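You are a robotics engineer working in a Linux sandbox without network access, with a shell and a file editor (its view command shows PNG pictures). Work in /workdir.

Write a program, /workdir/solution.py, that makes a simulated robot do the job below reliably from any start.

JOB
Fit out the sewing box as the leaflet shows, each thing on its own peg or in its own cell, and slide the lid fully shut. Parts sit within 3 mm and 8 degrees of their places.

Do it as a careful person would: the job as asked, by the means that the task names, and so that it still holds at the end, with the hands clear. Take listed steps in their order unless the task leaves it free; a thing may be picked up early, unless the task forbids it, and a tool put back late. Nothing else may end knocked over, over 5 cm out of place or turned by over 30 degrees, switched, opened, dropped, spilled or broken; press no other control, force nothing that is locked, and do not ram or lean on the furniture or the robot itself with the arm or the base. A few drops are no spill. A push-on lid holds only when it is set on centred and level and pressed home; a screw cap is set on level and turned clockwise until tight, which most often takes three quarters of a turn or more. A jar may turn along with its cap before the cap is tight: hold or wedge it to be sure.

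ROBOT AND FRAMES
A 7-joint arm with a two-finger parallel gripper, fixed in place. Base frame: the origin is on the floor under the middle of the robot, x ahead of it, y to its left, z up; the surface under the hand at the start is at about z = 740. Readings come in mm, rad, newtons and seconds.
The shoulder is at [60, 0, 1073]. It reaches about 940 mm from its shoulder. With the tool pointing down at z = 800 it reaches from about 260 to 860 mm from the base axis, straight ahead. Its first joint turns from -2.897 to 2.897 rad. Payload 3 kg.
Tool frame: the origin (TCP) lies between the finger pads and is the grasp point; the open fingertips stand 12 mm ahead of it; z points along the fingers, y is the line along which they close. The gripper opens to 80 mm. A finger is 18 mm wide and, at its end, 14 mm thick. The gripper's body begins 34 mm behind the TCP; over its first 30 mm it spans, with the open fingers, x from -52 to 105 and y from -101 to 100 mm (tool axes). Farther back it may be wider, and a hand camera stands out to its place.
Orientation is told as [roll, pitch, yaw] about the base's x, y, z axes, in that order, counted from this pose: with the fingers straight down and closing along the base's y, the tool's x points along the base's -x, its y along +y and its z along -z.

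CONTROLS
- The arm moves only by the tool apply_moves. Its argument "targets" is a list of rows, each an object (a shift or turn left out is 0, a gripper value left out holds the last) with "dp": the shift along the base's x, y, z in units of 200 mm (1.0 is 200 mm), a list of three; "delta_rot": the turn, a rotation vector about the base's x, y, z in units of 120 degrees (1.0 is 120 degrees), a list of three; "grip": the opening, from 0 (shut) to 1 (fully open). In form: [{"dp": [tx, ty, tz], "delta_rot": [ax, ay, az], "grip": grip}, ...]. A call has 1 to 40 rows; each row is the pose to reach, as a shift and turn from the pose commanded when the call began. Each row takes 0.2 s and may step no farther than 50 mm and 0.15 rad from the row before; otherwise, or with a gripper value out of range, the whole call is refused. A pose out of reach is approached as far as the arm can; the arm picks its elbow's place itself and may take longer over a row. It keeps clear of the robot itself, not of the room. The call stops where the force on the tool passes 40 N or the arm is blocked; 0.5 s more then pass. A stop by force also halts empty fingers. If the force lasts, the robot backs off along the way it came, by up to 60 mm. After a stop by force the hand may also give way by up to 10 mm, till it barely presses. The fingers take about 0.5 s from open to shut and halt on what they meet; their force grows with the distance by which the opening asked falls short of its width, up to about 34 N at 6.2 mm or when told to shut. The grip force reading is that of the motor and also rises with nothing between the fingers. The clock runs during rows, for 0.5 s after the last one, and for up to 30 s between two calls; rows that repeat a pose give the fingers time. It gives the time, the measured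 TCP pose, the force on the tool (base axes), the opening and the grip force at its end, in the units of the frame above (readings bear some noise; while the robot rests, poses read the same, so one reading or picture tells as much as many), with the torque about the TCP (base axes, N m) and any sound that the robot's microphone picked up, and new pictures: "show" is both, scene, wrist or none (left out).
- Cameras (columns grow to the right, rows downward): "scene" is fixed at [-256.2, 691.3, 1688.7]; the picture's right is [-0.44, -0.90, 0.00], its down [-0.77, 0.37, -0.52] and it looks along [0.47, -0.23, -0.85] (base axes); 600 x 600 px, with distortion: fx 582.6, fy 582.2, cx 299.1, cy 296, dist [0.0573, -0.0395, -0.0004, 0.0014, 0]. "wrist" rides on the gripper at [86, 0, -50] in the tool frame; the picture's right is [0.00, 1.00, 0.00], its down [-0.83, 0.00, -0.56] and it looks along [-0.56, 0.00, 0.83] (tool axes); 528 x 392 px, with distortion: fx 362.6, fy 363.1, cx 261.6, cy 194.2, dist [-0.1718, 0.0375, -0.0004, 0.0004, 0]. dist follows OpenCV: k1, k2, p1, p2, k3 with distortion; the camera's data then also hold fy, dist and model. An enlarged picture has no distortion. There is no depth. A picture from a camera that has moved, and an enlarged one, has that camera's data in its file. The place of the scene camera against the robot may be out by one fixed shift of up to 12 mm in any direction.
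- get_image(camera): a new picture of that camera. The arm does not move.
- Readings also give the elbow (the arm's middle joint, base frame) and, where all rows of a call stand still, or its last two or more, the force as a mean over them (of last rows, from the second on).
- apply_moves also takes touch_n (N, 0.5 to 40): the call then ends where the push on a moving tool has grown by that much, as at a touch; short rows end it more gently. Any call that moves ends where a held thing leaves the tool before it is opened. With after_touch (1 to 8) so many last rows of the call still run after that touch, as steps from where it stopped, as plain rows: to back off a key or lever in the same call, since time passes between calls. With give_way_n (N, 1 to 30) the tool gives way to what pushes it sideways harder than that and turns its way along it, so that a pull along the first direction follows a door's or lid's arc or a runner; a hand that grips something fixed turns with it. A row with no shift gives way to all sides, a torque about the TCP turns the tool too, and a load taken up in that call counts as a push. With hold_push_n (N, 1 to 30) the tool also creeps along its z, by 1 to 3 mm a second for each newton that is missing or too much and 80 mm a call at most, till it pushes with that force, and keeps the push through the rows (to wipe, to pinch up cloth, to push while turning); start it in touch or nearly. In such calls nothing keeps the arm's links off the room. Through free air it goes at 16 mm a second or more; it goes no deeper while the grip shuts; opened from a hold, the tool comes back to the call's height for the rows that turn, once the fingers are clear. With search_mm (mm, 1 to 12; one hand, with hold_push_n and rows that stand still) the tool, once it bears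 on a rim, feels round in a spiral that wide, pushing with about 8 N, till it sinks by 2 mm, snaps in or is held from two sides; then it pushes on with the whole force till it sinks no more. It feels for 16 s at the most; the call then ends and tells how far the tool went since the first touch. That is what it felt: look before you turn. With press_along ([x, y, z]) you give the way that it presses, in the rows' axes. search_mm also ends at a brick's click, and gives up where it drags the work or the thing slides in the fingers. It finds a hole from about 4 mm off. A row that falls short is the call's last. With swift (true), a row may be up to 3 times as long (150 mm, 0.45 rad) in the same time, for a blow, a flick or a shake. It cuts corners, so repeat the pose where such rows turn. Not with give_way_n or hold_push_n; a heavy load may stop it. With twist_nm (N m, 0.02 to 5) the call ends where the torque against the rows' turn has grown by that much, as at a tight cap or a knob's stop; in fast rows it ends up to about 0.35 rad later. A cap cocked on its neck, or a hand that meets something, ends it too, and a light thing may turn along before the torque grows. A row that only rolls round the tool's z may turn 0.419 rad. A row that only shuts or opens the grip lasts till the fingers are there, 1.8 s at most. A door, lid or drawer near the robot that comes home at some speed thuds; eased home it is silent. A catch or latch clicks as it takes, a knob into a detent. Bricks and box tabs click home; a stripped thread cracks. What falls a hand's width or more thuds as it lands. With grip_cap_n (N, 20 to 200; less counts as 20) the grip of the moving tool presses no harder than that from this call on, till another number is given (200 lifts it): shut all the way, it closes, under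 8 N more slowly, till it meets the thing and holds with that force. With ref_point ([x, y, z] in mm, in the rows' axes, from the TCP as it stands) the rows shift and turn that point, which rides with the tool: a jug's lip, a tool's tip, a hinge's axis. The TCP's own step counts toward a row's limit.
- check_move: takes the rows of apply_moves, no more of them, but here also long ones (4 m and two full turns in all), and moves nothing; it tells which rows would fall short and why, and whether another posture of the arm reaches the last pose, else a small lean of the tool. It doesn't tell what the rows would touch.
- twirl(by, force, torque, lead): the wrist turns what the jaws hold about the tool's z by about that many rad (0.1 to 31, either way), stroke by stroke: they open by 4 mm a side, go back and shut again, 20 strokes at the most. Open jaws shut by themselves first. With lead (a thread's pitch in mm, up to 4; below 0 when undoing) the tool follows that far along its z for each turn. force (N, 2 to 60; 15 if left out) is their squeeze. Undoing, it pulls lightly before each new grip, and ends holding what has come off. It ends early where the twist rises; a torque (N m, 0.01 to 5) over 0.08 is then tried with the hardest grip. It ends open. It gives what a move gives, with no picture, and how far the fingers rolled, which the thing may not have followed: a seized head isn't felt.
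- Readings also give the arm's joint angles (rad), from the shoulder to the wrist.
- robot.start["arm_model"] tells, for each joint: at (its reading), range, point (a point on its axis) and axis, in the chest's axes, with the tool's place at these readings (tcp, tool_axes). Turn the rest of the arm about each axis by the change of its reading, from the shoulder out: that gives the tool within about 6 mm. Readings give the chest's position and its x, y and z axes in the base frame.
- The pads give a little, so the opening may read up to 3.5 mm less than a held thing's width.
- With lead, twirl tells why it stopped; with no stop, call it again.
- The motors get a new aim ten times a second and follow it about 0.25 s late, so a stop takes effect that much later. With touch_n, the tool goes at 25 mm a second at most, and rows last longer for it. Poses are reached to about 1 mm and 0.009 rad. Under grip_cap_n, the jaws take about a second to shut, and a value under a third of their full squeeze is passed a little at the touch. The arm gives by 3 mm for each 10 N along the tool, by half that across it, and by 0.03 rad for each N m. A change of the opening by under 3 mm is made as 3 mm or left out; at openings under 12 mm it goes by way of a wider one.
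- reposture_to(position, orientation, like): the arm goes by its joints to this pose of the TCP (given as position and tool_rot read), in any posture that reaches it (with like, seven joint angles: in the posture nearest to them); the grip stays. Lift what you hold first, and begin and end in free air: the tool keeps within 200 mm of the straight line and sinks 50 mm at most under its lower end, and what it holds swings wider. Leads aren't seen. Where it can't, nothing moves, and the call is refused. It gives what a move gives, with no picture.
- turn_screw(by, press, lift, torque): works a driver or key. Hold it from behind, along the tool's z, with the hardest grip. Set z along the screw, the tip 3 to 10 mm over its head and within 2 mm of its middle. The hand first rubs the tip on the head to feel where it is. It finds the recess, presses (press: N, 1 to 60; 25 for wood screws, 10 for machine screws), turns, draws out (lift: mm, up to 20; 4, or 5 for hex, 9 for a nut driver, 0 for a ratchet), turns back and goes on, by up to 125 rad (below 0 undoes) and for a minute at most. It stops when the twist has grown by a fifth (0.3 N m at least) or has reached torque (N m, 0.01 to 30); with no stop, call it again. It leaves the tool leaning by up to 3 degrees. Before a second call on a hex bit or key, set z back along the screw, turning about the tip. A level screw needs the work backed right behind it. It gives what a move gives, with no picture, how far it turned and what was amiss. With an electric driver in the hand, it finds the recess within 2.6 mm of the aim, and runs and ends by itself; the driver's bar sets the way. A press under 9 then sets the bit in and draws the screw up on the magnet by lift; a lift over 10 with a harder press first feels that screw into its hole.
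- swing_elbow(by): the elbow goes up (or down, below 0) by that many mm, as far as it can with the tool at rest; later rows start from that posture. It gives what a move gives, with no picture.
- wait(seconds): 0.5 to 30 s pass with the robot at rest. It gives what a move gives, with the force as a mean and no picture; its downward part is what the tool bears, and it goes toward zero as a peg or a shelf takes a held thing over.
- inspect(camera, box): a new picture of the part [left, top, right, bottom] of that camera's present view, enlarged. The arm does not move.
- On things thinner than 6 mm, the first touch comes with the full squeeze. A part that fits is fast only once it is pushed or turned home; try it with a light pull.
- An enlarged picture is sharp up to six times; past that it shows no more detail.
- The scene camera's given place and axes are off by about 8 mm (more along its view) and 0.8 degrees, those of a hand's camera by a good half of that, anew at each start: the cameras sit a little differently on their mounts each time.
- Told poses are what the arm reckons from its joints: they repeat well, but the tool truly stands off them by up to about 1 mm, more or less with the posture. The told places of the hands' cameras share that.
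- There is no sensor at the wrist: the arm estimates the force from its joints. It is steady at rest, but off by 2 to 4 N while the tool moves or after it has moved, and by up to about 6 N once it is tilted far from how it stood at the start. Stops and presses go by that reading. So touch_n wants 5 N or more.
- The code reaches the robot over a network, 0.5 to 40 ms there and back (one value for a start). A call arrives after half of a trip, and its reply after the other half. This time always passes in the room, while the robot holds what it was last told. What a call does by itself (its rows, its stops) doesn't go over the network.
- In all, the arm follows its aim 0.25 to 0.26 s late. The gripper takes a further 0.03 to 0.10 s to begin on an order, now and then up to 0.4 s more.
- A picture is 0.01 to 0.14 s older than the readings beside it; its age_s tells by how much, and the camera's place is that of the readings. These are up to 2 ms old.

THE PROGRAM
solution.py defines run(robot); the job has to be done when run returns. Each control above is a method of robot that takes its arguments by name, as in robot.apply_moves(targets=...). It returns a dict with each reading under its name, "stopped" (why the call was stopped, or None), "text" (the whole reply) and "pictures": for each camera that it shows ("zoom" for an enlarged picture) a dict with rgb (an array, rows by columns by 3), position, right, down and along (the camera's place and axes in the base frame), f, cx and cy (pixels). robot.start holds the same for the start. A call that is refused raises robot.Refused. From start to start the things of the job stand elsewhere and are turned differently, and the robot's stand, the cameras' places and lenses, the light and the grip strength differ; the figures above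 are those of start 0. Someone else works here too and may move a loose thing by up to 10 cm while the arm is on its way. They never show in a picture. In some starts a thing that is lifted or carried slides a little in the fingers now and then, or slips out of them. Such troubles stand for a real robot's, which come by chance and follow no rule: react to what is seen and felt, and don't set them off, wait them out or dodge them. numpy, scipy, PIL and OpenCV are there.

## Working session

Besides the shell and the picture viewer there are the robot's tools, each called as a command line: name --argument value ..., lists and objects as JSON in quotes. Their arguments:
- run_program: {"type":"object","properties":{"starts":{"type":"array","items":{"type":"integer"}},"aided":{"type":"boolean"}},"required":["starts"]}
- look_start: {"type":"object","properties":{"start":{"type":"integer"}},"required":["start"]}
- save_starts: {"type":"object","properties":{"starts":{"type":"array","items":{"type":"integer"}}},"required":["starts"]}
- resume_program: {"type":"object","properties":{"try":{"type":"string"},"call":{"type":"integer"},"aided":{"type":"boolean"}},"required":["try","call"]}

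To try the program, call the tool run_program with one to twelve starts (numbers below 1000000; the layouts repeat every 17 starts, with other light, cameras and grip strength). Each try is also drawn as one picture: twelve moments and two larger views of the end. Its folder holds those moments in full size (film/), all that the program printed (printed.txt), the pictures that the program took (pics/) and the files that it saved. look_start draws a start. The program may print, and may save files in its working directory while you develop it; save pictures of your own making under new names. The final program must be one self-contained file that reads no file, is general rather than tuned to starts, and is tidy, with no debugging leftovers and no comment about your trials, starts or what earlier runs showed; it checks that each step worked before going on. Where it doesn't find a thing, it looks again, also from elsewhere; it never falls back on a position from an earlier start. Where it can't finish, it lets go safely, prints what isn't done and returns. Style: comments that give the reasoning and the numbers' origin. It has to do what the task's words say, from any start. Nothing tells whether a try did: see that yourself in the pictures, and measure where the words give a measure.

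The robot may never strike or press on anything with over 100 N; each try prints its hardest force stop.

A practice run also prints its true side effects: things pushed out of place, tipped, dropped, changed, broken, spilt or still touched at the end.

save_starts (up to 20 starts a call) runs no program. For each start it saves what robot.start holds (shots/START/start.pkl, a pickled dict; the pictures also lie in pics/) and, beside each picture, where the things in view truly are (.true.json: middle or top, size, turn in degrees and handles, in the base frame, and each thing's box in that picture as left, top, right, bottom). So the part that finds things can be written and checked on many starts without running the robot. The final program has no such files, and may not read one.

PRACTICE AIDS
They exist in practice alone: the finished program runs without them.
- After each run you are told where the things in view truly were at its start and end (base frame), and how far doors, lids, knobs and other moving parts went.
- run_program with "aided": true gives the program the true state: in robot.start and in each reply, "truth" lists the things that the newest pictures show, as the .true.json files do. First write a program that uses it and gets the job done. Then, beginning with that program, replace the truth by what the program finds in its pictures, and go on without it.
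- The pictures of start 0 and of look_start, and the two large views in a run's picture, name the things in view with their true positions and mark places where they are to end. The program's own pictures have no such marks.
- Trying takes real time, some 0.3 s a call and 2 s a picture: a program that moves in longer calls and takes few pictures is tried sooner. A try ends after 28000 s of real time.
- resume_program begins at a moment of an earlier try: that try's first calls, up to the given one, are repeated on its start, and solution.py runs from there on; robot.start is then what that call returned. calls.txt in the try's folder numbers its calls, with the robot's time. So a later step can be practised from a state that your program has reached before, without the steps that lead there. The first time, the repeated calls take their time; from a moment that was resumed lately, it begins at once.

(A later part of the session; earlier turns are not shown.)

View /workdir/v/all0.png

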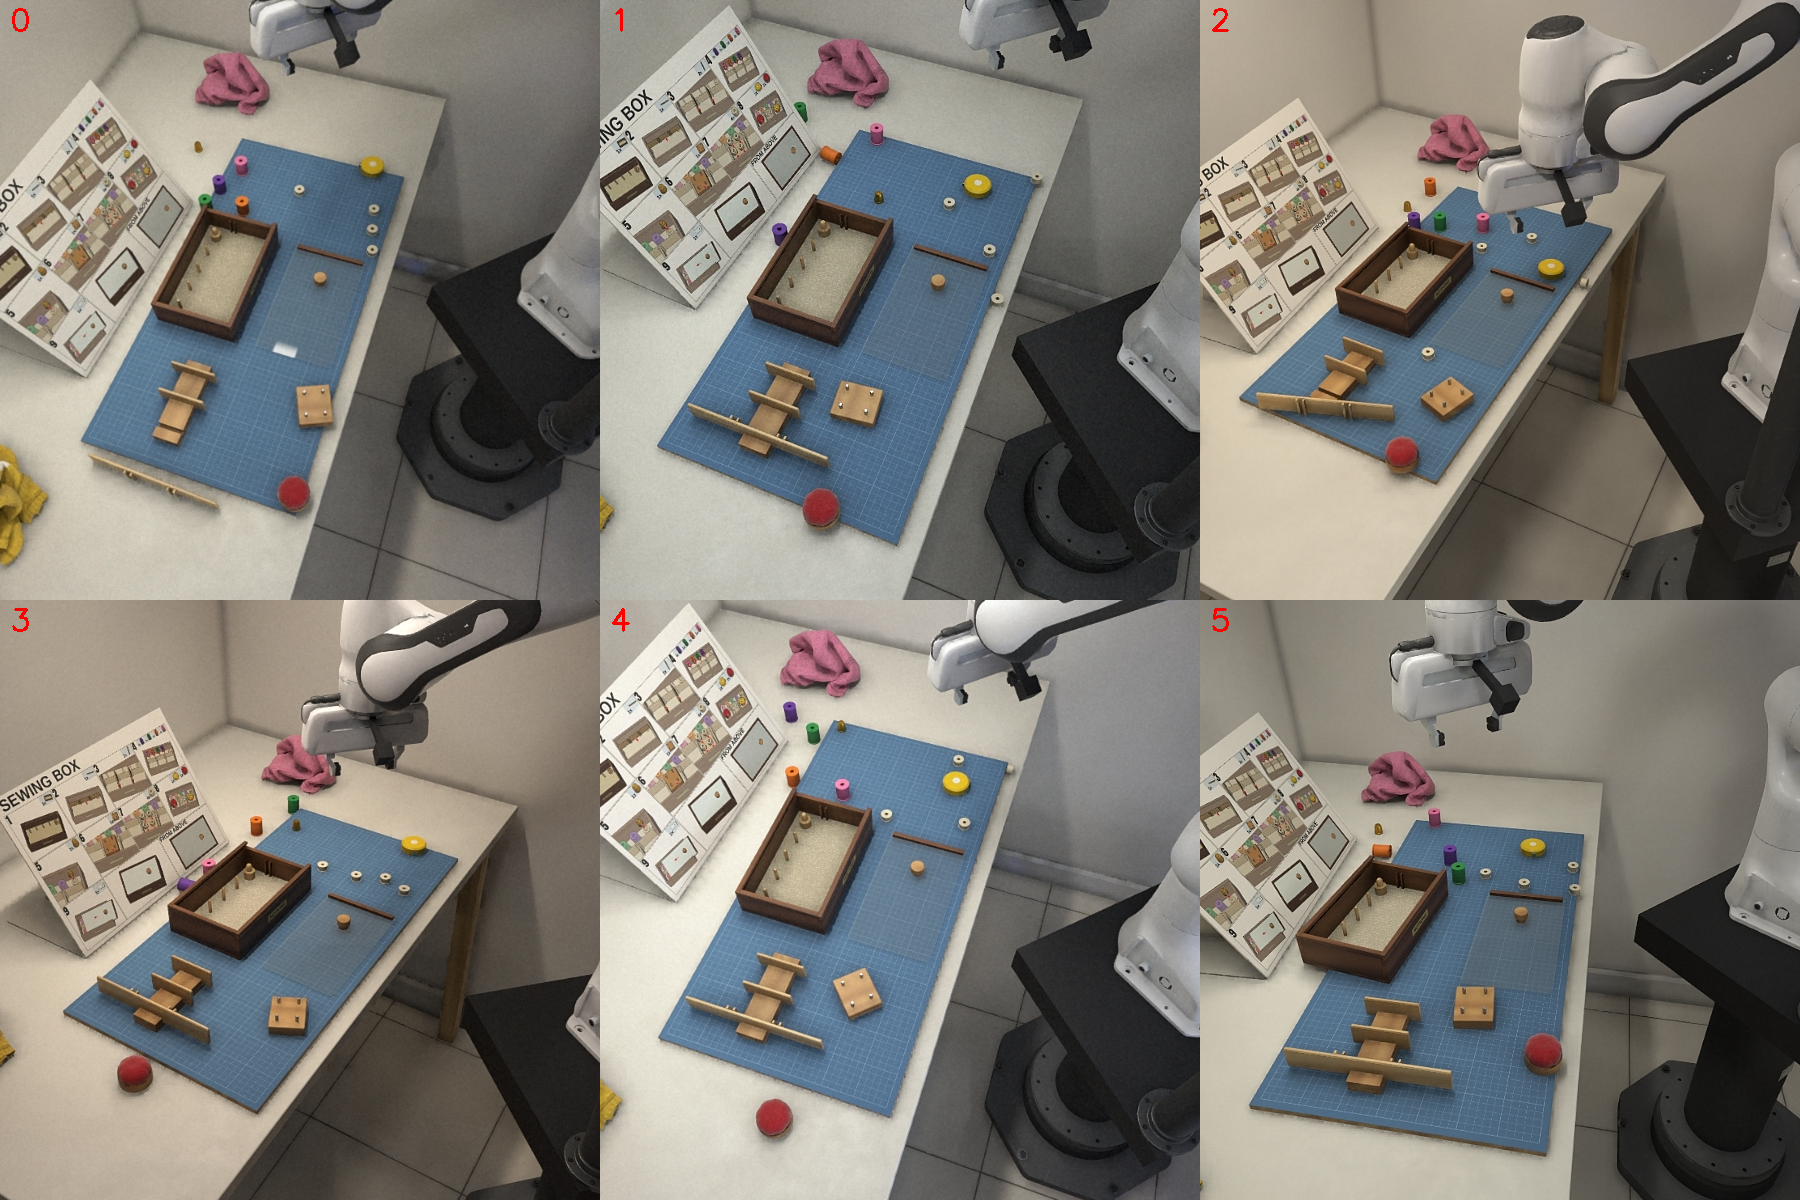

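View /workdir/v/all1.png

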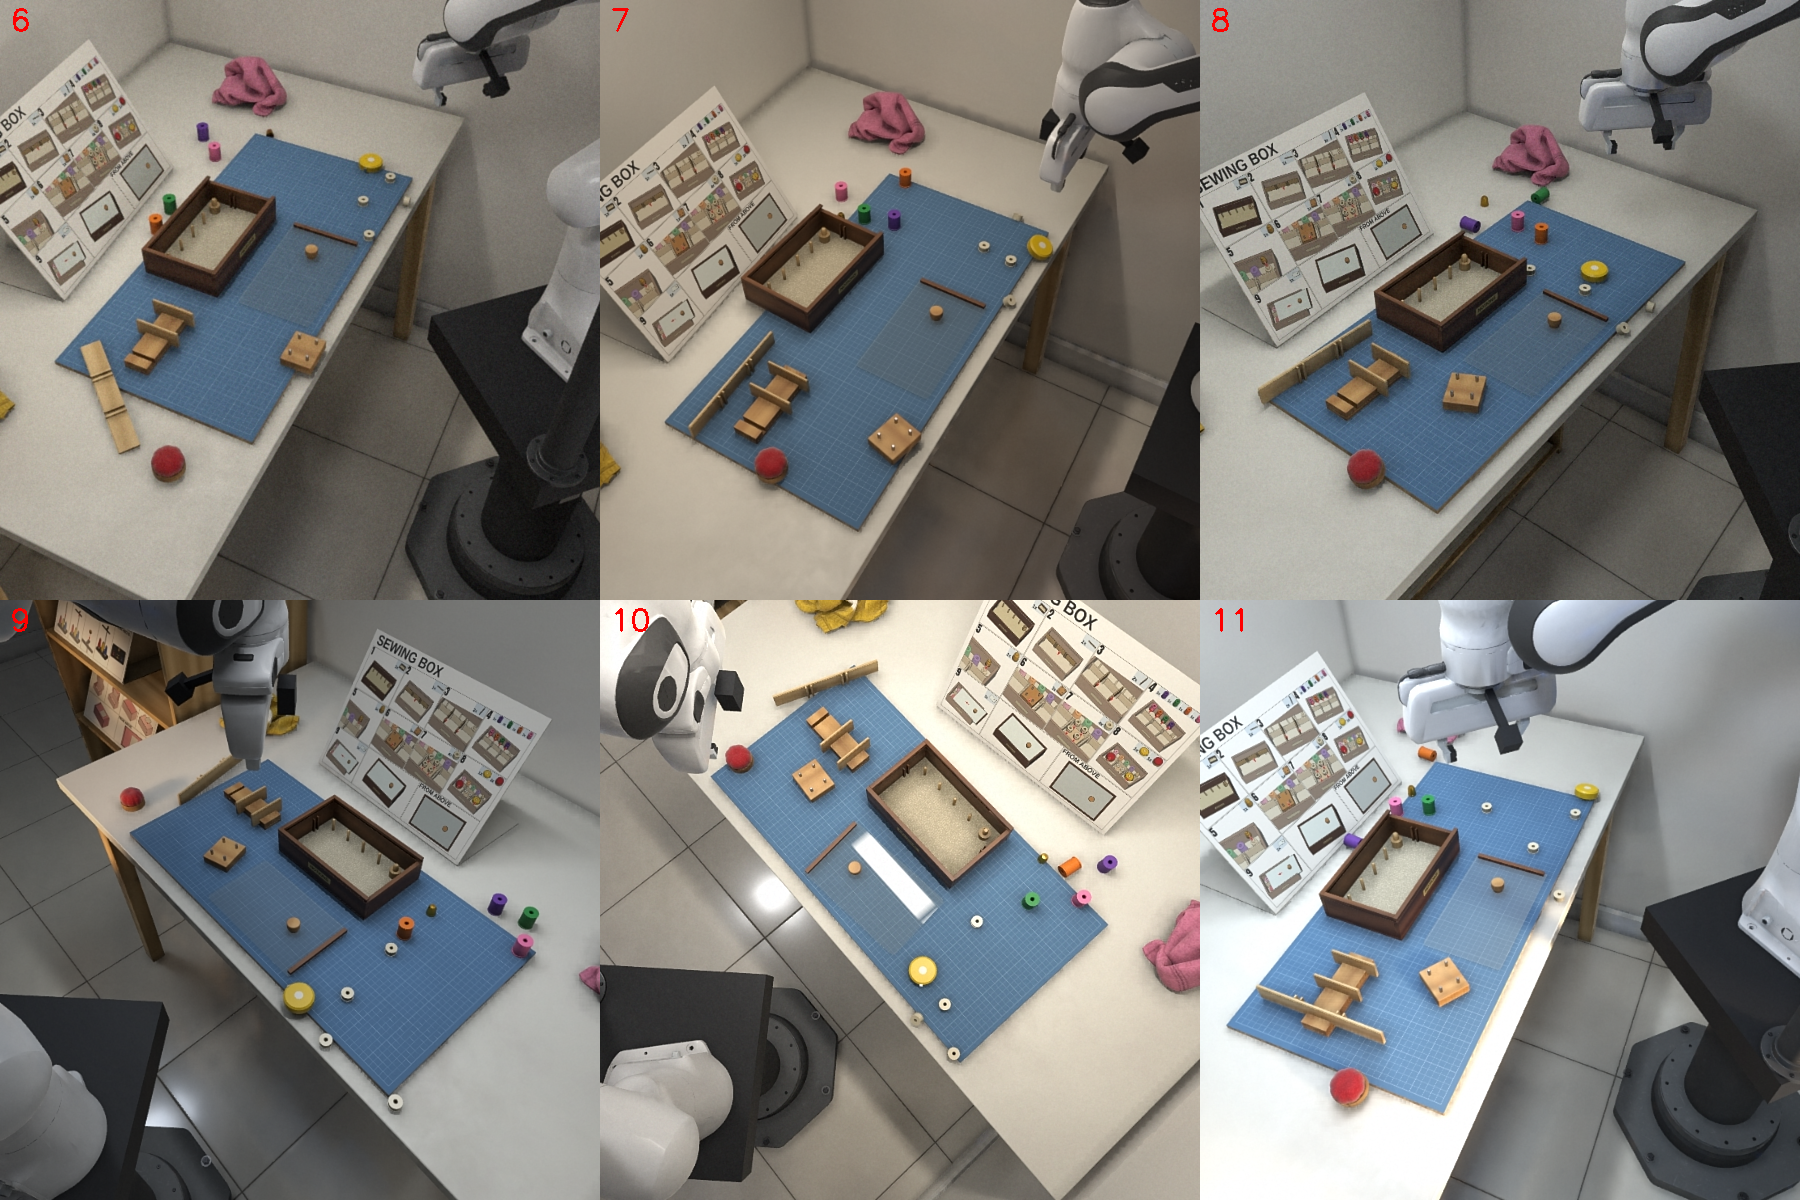

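View /workdir/v/all2.png

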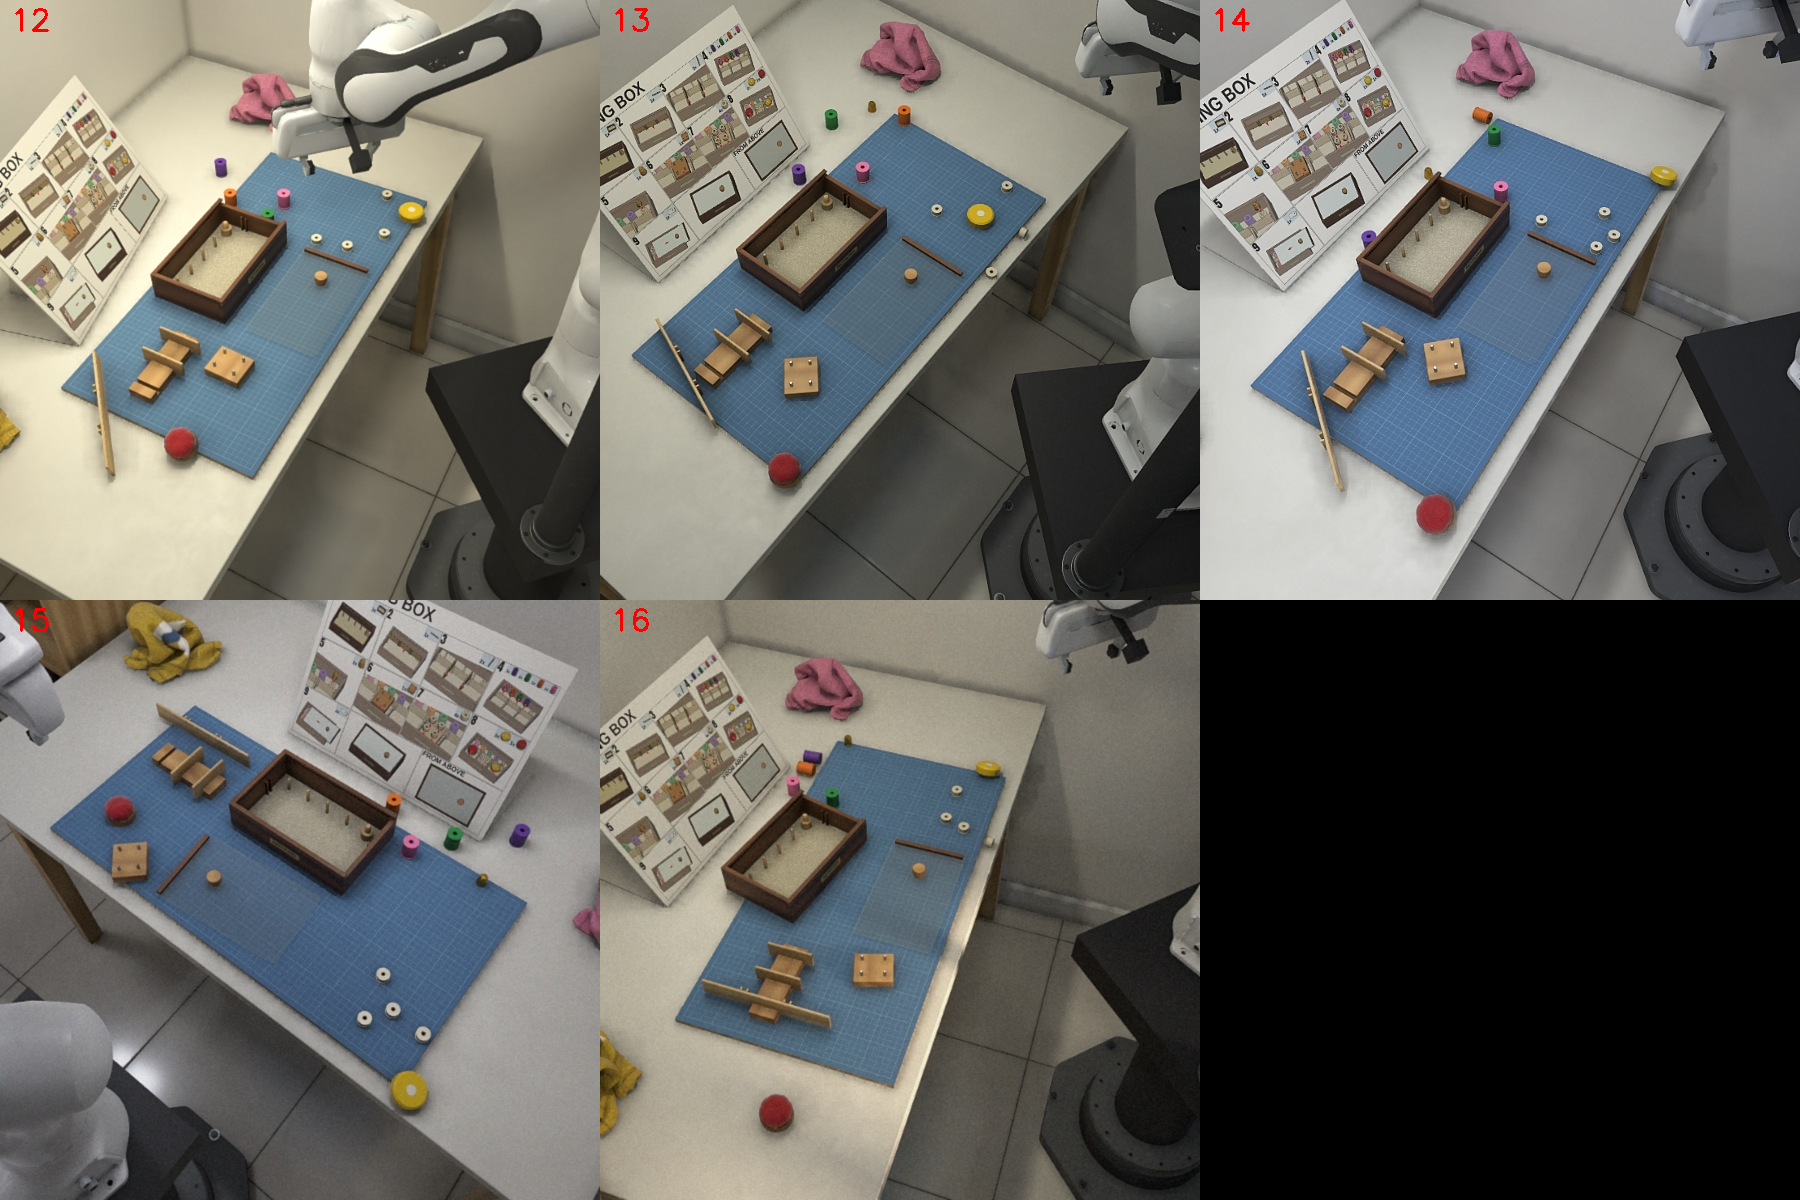

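```bash
cd /workdir; python3 -c "
import pickle, numpy as np, json
for s in range(17):
    t=json.load(open(f'shots/{s}/pics/000_scene.true.json'))['things']
    t2=json.load(open(f'shots/{s}/pics/000_wrist.true.json'))['things']
    for a in t2:
        if not any(a['centre']==b['centre'] for b in t): t.append(a)
    box=[a for a in t if 'box' in a['name']][0]
    y=np.radians(box['yaw']); R=np.array([[np.cos(y),np.sin(y)],[-np.sin(y),np.cos(y)]])
    out=[]
    for a in t:
        if a is box: continue
        p=R@(np.array(a['centre'][:2])-box['centre'][:2])
        n=a['name'].split(); n=n[0][:3]+n[-1][:1]
        out.append(f\"{n}({p[0]:.0f},{p[1]:.0f},{a['centre'][2]:.0f}\"+(f\" T{a['tilt']} y{(a['yaw']-box['yaw']+180)%360-180:.0f}\" if a['tilt'] else (f\" y{(a['yaw']-box['yaw']+180)%360-180:.0f}\" if 'long' in a['name'] else ''))+')')
    print(s,box['centre'],box['yaw'],len(t),' '.join(out))
"
```

```text
0 [352.0, 571.0, 778.0] -45.0 16 lond(-385,-49,757 y-91) shod(-250,-40,772) shod(-199,-40,772) pinr(267,62,766) orar(166,19,766) grer(147,92,766) purr(203,86,766) brat(303,181,750) bobb(-186,-250,763) creb(250,-74,755) creb(250,-233,755) creb(151,-257,755) creb(200,-244,755) redp(-330,-264,767) roum(359,-199,758)
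1 [390.0, 460.0, 778.0] -45.0 16 lond(-298,-38,772 y90) shod(-250,-38,772) shod(-201,-38,772) pinr(342,50,766) orar(267,116,752 T90 y168) grer(351,223,757) purr(49,111,757) brat(196,-15,759) bobb(-200,-145,763) creb(152,-241,755) creb(64,-284,746) creb(231,-140,755) creb(353,-272,755) redp(-358,-163,767) roum(289,-175,758)
2 [460.0, 531.0, 778.0] -45.0 16 lond(-328,-54,766 y-70) shod(-250,-37,772) shod(-200,-37,772) pinr(234,-35,766) orar(318,143,757) grer(199,47,766) purr(173,94,766) brat(238,153,750) bobb(-219,-211,763) creb(-141,-128,755) creb(247,-141,755) creb(165,-289,749 T90 y2) creb(170,-66,755) redp(-349,-209,767) roum(165,-220,758)
3 [460.0, 531.0, 778.0] -45.0 16 lond(-298,-37,772 y90) shod(-250,-37,772) shod(-200,-37,772) pinr(60,121,757) orar(238,130,757) grer(352,110,757) purr(1,127,752 T90 y8) brat(284,60,759) bobb(-191,-218,763) creb(215,-182,755) creb(187,-60,755) creb(192,-132,755) creb(200,-230,755) redp(-400,-87,758) roum(342,-182,758)
4 [460.0, 460.0, 778.0] -45.0 16 lond(-298,-37,772 y90) shod(-250,-37,772) shod(-200,-37,772) pinr(174,4,766) orar(181,110,757) grer(302,118,757) purr(343,186,757) brat(339,71,759) bobb(-202,-165,763) creb(151,-91,755) creb(177,-233,755) creb(326,-179,755) creb(342,-281,749 T90 y-6) redp(-413,-119,758) roum(265,-192,758)
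5 [385.0, 606.0, 778.0] -53.0 16 lond(-276,-127,772 y98) shod(-229,-121,772) shod(-180,-114,772) pinr(348,48,766) orar(213,107,752 T90 y-168) grer(167,-77,766) purr(220,-39,766) brat(294,158,750) bobb(-129,-217,763) creb(198,-293,755) creb(197,-121,755) creb(269,-274,755) creb(187,-199,755) redp(-183,-332,767) roum(308,-182,758)
6 [460.0, 531.0, 778.0] -45.0 16 lond(-378,-25,752 T94 y51) shod(-250,-37,772) shod(-200,-37,772) pinr(250,137,757) orar(-4,124,757) grer(60,132,757) purr(303,197,757) brat(374,69,748 T95 y-55) bobb(-173,-271,763) creb(332,-233,755) creb(238,-211,755) creb(147,-260,755) creb(281,-288,749 T90 y5) redp(-448,-179,758) roum(357,-179,758)
7 [814.0, 121.0, 778.0] -93.0 16 lond(-278,-43,766 y4) shod(-273,-115,772) shod(-223,-113,772) pinr(215,96,757) orar(316,3,766) grer(177,11,766) purr(195,-49,766) brat(156,56,750) bobb(-220,-321,763) creb(352,-246,750 T36 y-61) creb(230,-293,755) creb(235,-232,755) creb(142,-337,751 T36 y132) redp(-363,-188,767) roum(291,-325,757 T24 y-99)
8 [390.0, 602.0, 778.0] -45.0 16 lond(-264,57,766 y-5) shod(-250,-38,772) shod(-200,-39,772) pinr(258,47,766) orar(250,-16,766) grer(385,82,752 T90 y-90) purr(207,129,752 T90 y3) brat(300,165,750) bobb(-173,-169,763) creb(115,-280,751 T38 y176) creb(151,-59,755) creb(162,-173,755) creb(196,-289,749 T90 y9) redp(-374,-153,764 T16 y119) roum(216,-159,758)
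9 [460.0, 531.0, 778.0] -45.0 16 lond(-390,-38,757 y-78) shod(-250,-37,772) shod(-200,-37,772) pinr(340,76,766) orar(187,-44,766) grer(310,142,757) purr(257,127,757) brat(187,28,759) bobb(-173,-167,763) creb(207,-204,755) creb(239,-283,746) creb(195,-88,755) creb(372,-273,746) redp(-438,-216,758) roum(161,-269,758)
10 [460.0, 531.0, 778.0] -45.0 16 lond(-352,21,766 y70) shod(-250,-37,772) shod(-200,-37,772) pinr(292,88,766) orar(236,120,752 T90 y-8) grer(234,16,766) purr(278,173,757) brat(192,94,759) bobb(-215,-129,763) creb(255,-280,751 T44 y-158) creb(197,-81,755) creb(268,-226,755) creb(340,-271,755) redp(-344,-209,767) roum(199,-216,758)
11 [390.0, 611.0, 778.0] -45.0 16 lond(-298,-39,772 y90) shod(-250,-39,772) shod(-199,-38,772) pinr(170,92,766) orar(373,127,752 T90 y172) grer(200,33,766) purr(62,127,752 T90 y-6) brat(237,93,759) bobb(-168,-182,763) creb(249,-75,755) creb(173,-205,755) creb(296,-250,755) creb(82,-290,746) redp(-379,-136,763 T13 y-57) roum(373,-249,755 T16 y-44)
12 [496.0, 496.0, 778.0] -45.0 16 lond(-375,-4,764 T11 y-138) shod(-250,-38,772) shod(-200,-39,772) pinr(214,-16,766) orar(166,81,766) grer(146,-18,766) purr(253,158,757) brat(398,80,750 T180 y156) bobb(-201,-137,763) creb(332,-194,755) creb(148,-124,755) creb(222,-236,755) creb(158,-187,755) redp(-368,-148,765 T21 y-148) roum(301,-260,758)
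13 [460.0, 531.0, 778.0] -45.0 16 lond(-327,-9,766 y70) shod(-250,-37,772) shod(-200,-37,772) pinr(183,36,766) orar(352,66,766) grer(260,182,757) purr(109,136,757) brat(345,146,750) bobb(-218,-161,763) creb(333,-199,755) creb(154,-287,746) creb(264,-283,749 T90 y4) creb(204,-127,755) redp(-354,-247,767) roum(242,-201,758)
14 [425.0, 566.0, 778.0] -45.0 16 lond(-350,-36,766 y-126) shod(-250,-38,772) shod(-200,-37,772) pinr(165,-29,766) orar(346,125,752 T90 y0) grer(292,63,766) purr(-49,111,757) brat(151,127,750) bobb(-180,-134,763) creb(226,-211,755) creb(144,-235,755) creb(151,-122,755) creb(185,-250,755) redp(-375,-252,763 T15 y-7) roum(369,-267,755 T18 y-121)
15 [651.0, 50.0, 778.0] -90.0 16 lond(-283,39,766 y-178) shod(-250,-38,772) shod(-200,-38,772) pinr(157,61,766) orar(83,123,757) grer(203,125,757) purr(288,199,757) brat(283,84,759) bobb(-194,-241,763) creb(291,-189,755) creb(249,-152,755) creb(266,-225,755) creb(345,-193,755) redp(-280,-179,767) roum(371,-271,755 T17 y33)
16 [528.0, 588.0, 778.0] -59.0 16 lond(-278,-148,772 y104) shod(-231,-136,772) shod(-183,-124,772) pinr(155,128,757) orar(217,143,752 T90 y14) grer(162,36,766) purr(251,152,752 T90 y-163) brat(330,117,759) bobb(-129,-253,763) creb(240,-216,755) creb(321,-155,755) creb(238,-275,749 T90 y-172) creb(244,-176,755) redp(-410,-268,758) roum(411,-177,757 T23 y-107)
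```

```bash
cd /workdir; cat > solution.py <<'EOF'
import numpy as np, pickle
from scipy.spatial.transform import Rotation as Rot
def run(robot):
    st=robot.start
    print(st['truth'])
    p=np.array(st['position'],float); R=Rot.from_euler('xyz',st['tool_rot'])
    def go(q,Rq,show='none'):
        nonlocal p,R
        q=np.array(q,float)
        rv=(Rq*R.inv()).as_rotvec()
        n=int(max(np.linalg.norm(q-p)/45,np.linalg.norm(rv)/0.14))+1
        rows=[{'dp':list((q-p)*k/n/200),'delta_rot':list(rv*k/n/np.radians(120))} for k in range(1,n+1)]
        r=robot.apply_moves(targets=rows,show=show)
        p,R=q,Rq
        print(r['text'])
        return r
    box=[t for t in st['truth'] if 'box' in t['name']][0] if isinstance(st['truth'],list) else None
    c=np.array([352,571,0.]); u=np.array([.7071,-.7071,0]); v=np.array([.7071,.7071,0])
    Z=lambda a:Rot.from_euler('z',a,degrees=True)
    go(c-v*0+[0,0,1000],Z(45)*Rot.from_euler('y',-25,degrees=True),'wrist')
    for b in [(0,0,264,196),(264,0,528,196),(0,196,264,392),(264,196,528,392)]:
        r=robot.inspect(camera='wrist',box=list(b))
    print({k:(v if k!='rgb' else v.shape) for k,v in r['pictures']['zoom'].items()}, r['text'])
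    go(c-v*40+[0,0,900],Z(45),'wrist')
    r=robot.inspect(camera='wrist',box=[100,0,428,240])
    go(c+v*60+[0,0,930],Z(45)*Rot.from_euler('y',30,degrees=True),'wrist')
    r=robot.inspect(camera='wrist',box=[100,70,428,310])
    r=robot.inspect(camera='scene',box=[0,80,200,380])
    r=robot.inspect(camera='scene',box=[140,200,290,350])
EOF
```

```text
(no output)
```

run_program --starts '[0]' --aided true

```text
start 0: the program ran to its end; ended at 5 s after 11 calls; force stops 0; side effects: none; picture: runs/003_start0/film.png
truly, at the start (base frame, mm): walnut sewing box middle [352.0, 571.0, 778.0], turned -45.0 degrees; long divider middle [45.0, 808.0, 757.0], turned -136.0 degrees; short divider middle [147.0, 719.0, 772.0], turned 45.0 degrees; short divider middle [183.0, 684.0, 772.0], turned 45.0 degrees; pink silk reel middle [584.0, 426.0, 766.0], turned -177.0 degrees; orange silk reel middle [483.0, 467.0, 766.0], turned 160.0 degrees; green silk reel middle [521.0, 532.0, 766.0], turned 132.0 degrees; purple silk reel middle [556.0, 488.0, 766.0], turned 133.0 degrees; brass thimble middle [694.0, 485.0, 750.0], turned -154.0 degrees; bobbin block middle [44.0, 526.0, 763.0], turned -111.0 degrees; cream bobbin middle [477.0, 342.0, 755.0], turned -30.0 degrees; cream bobbin middle [364.0, 229.0, 755.0], turned -158.0 degrees; cream bobbin middle [277.0, 282.0, 755.0], turned 14.0 degrees; cream bobbin middle [321.0, 257.0, 755.0], turned 167.0 degrees; red pincushion middle [-68.0, 618.0, 767.0], turned -21.0 degrees; round tape measure middle [465.0, 176.0, 758.0], turned 50.0 degrees
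truly, at the end (base frame, mm): walnut sewing box middle [352.0, 571.0, 778.0], turned -45.0 degrees; long divider middle [45.0, 808.0, 757.0], turned -136.0 degrees; short divider middle [147.0, 719.0, 772.0], turned 45.0 degrees; short divider middle [183.0, 684.0, 772.0], turned 45.0 degrees; pink silk reel middle [584.0, 426.0, 766.0], turned -177.0 degrees; orange silk reel middle [483.0, 467.0, 766.0], turned 160.0 degrees; green silk reel middle [521.0, 532.0, 766.0], turned 132.0 degrees; purple silk reel middle [556.0, 488.0, 766.0], turned 133.0 degrees; brass thimble middle [694.0, 485.0, 750.0], turned -154.0 degrees; bobbin block middle [44.0, 526.0, 763.0], turned -111.0 degrees; cream bobbin middle [477.0, 342.0, 755.0], turned -30.0 degrees; cream bobbin middle [364.0, 229.0, 755.0], turned -158.0 degrees; cream bobbin middle [277.0, 282.0, 755.0], turned 14.0 degrees; cream bobbin middle [321.0, 257.0, 755.0], turned 167.0 degrees; red pincushion middle [-68.0, 618.0, 767.0], turned -21.0 degrees; round tape measure middle [465.0, 176.0, 758.0], turned 50.0 degrees
': [20.0, 20.0, 12.0], 'yaw': -30.0, 'tilt': 0, 'foot_top_z': [749.0, 760.0]}, {'name': 'cream bobbin', 'centre': [364.0, 229.0, 755.0], 'size': [20.0, 20.0, 12.0], 'yaw': -158.0, 'tilt': 0, 'foot_top_z': [749.0, 760.0]}, {'name': 'cream bobbin', 'centre': [277.0, 282.0, 755.0], 'size': [20.0, 20.0, 12.0], 'yaw': 14.0, 'tilt': 0, 'foot_top_z': [749.0, 760.0]}, {'name': 'cream bobbin', 'centre': [321.0, 257.0, 755.0], 'size': [20.0, 20.0, 12.0], 'yaw': 167.0, 'tilt': 0, 'foot_top_z': [749.0, 760.0]}, {'name': 'red pincushion', 'centre': [-68.0, 618.0, 767.0], 'size': [50.0, 50.0, 36.0], 'yaw': -21.0, 'tilt': 0, 'foot_top_z': [749.0, 784.0]}, {'name': 'round tape measure', 'centre': [465.0,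 176.0, 758.0], 'size': [50.0, 50.0, 18.0], 'yaw': 50.0, 'tilt': 0, 'foot_top_z': [749.0, 767.0]}]
clock: 1.9
position: [350.8, 570.8, 1000.3]
tool_rot: [-0.005, -0.431, 0.789]
ft_force: [-0.4, -0.7, -0.6]
ft_torque: [0.13, -0.12, -0.14]
gripper_width: 80.1
grip_force: 0.0
joint angles: [0.881, 0.216, 0.222, 2.121, -0.431, 0.431, 0.658]
elbow: [139.3, 124.9, 1363.9]
joints allow a turn about the tool's z of: [1.571, -4.712]
chest position: [0.1, -0.0, 1073.1]
chest axes: [[1.0, 0.0, 0.0], [0.0, 1.0, 0.0001], [0.0, -0.0001, 1.0]]
{'position': array([ 281.9,  501.2, 1009.7]), 'right': array([-0.709 ,  0.7052, -0.0033]), 'down': array([0.3615, 0.3674, 0.8569]), 'along': array([ 0.6055,  0.6063, -0.5155]), 'f': 617.4, 'cx': -4.1, 'cy': -2.8, 'age_s': 0.042, 'rgb': (393, 528, 3)} 1.70 times; it has an f, cx and cy of its own
clock: 3.3
position: [323.2, 542.6, 900.4]
tool_rot: [0.002, -0.003, 0.782]
ft_force: [-0.9, 0.7, 0.0]
ft_torque: [-0.16, 0.04, -0.02]
gripper_width: 80.1
grip_force: 0.1
joint angles: [0.815, 0.403, 0.314, 2.016, -0.178, 0.745, 0.456]
elbow: [176.0, 160.0, 1333.1]
joints allow a turn about the tool's z of: [1.745, -4.538]
chest position: [-0.0, 0.1, 1073.1]
chest axes: [[1.0, 0.0, 0.0001], [0.0, 1.0, 0.0], [-0.0001, 0.0, 1.0]]
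clock: 5.2
position: [392.1, 611.6, 929.0]
tool_rot: [0.003, 0.508, 0.789]
ft_force: [-3.0, -0.3, 0.0]
ft_torque: [-0.13, -0.29, 0.01]
gripper_width: 80.1
grip_force: 0.0
joint angles: [0.948, 1.197, 0.283, 0.504, -0.108, 1.941, 0.318]
elbow: [229.9, 276.0, 1115.0]
out of reach, approached as far as the arm can: row 4 (row 4: the arm is stretched; short by 3.0 mm and 0.017 rad)
joints allow a turn about the tool's z of: [1.745, -4.014]
chest position: [0.1, 0.1, 1073.1]
chest axes: [[1.0, 0.0, 0.0], [0.0, 1.0, 0.0], [0.0, 0.0, 1.0]]
```

```bash
cd /workdir; ls -R runs/003_start0; cat runs/003_start0/calls.txt; head -c 1500 runs/003_start0/printed.txt
```

```text
runs/003_start0:
calls.txt
film
film.png
pics
printed.txt
solution.py

runs/003_start0/film:
00_0s.png
01_0s.png
02_0s.png
03_5s.png
04_5s.png
05_5s.png
06_5s.png
07_5s.png
08_5s.png
09_5s.png
10_5s.png
11_5s.png

runs/003_start0/pics:
000_scene.json
000_scene.png
000_wrist.json
000_wrist.png
001_wrist.json
001_wrist.png
002_zoom.json
002_zoom.png
003_zoom.json
003_zoom.png
004_zoom.json
004_zoom.png
005_zoom.json
005_zoom.png
006_wrist.json
006_wrist.png
007_zoom.json
007_zoom.png
008_wrist.json
008_wrist.png
010_zoom.json
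010_zoom.png
011_zoom.json
011_zoom.png
012_zoom.json
012_zoom.png
1 1.9 s apply_moves
2 2.0 s inspect
3 2.0 s inspect
4 2.0 s inspect
5 2.0 s inspect
6 3.3 s apply_moves
7 3.4 s inspect
8 5.2 s apply_moves
9 5.2 s inspect
10 5.2 s inspect
11 5.2 s inspect
[{'name': 'walnut sewing box', 'centre': [352.0, 571.0, 778.0], 'size': [236.0, 151.0, 59.0], 'yaw': -45.0, 'tilt': 0, 'foot_top_z': [749.0, 808.0]}, {'name': 'long divider', 'centre': [45.0, 808.0, 757.0], 'size': [219.0, 10.0, 34.0], 'yaw': -136.0, 'tilt': 0, 'foot_top_z': [740.0, 774.0]}, {'name': 'short divider', 'centre': [147.0, 719.0, 772.0], 'size': [79.0, 5.0, 34.0], 'yaw': 45.0, 'tilt': 0, 'foot_top_z': [755.0, 789.0]}, {'name': 'short divider', 'centre': [183.0, 684.0, 772.0], 'size': [79.0, 5.0, 34.0], 'yaw': 45.0, 'tilt': 0, 'foot_top_z': [755.0, 789.0]}, {'name': 'pink silk reel', 'centre': [584.0, 426.0, 766.0], 'size': [26.0, 25.0, 34.0], 'yaw': -177.0, 'tilt': 0, 'foot_top_z': [749.0, 783.0]}, {'name': 'orange silk reel', 'centre': [483.0, 467.0, 766.0], 'size': [26.0, 25.0, 34.0], 'yaw': 160.0, 'tilt': 0, 'foot_top_z': [749.0, 783.0]}, {'name': 'green silk reel', 'centre': [521.0, 532.0, 766.0], 'size': [26.0, 25.0, 34.0], 'yaw': 132.0, 'tilt': 0, 'foot_top_z': [749.0, 783.0]}, {'name': 'purple silk reel', 'centre': [556.0, 488.0, 766.0], 'size': [26.0, 25.0, 34.0], 'yaw': 133.0, 'tilt': 0, 'foot_top_z': [749.0, 783.0]}, {'name': 'brass thimble', 'centre': [694.0, 485.0, 750.0], 'size': [18.0, 17.0, 21.0], 'yaw': -154.0, 'tilt': 0, 'foot_top_z': [740.0, 761.0]}, {'name': 'bobbin block', 'centre': [44.0, 526.0, 763.0], 'size': [56.0, 66.0, 29.0], 'yaw': -111.0, 'tilt': 0, 'foot_top_z': [749.0, 778.0]}, {'name': 'cream bobbin', 'centre': [477.0, 342.0, 755.0],
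```

```bash
cd /workdir; cat > mont.py <<'EOF'
import sys, cv2, numpy as np
def mont(files,out,cols=2,scale=1.0,label=True):
    ims=[cv2.imread(f) if isinstance(f,str) else f for f in files]
    ims=[cv2.resize(i,None,fx=scale,fy=scale,interpolation=cv2.INTER_CUBIC if scale>1 else cv2.INTER_AREA) for i in ims]
    h=max(i.shape[0] for i in ims); w=max(i.shape[1] for i in ims)
    rows=(len(ims)+cols-1)//cols
    M=np.zeros((rows*h,cols*w,3),np.uint8)
    for k,i in enumerate(ims):
        if label and isinstance(files[k],str): cv2.putText(i,files[k].split('/')[-1][:-4],(4,14),0,0.45,(0,0,255),1)
        M[k//cols*h:k//cols*h+i.shape[0],k%cols*w:k%cols*w+i.shape[1]]=i
    cv2.imwrite(out,M)
if __name__=='__main__':
    mont(sys.argv[4:],sys.argv[1],int(sys.argv[2]),float(sys.argv[3]))
EOF
P=runs/003_start0/pics; python3 mont.py v/a.png 3 1.2 $P/001_wrist.png $P/006_wrist.png $P/007_zoom.png $P/008_wrist.png $P/010_zoom.png  $P/012_zoom.png; python3 mont.py v/b.png 2 1.3 $P/00[2-5]_zoom.png
```

```text
(no output)
```

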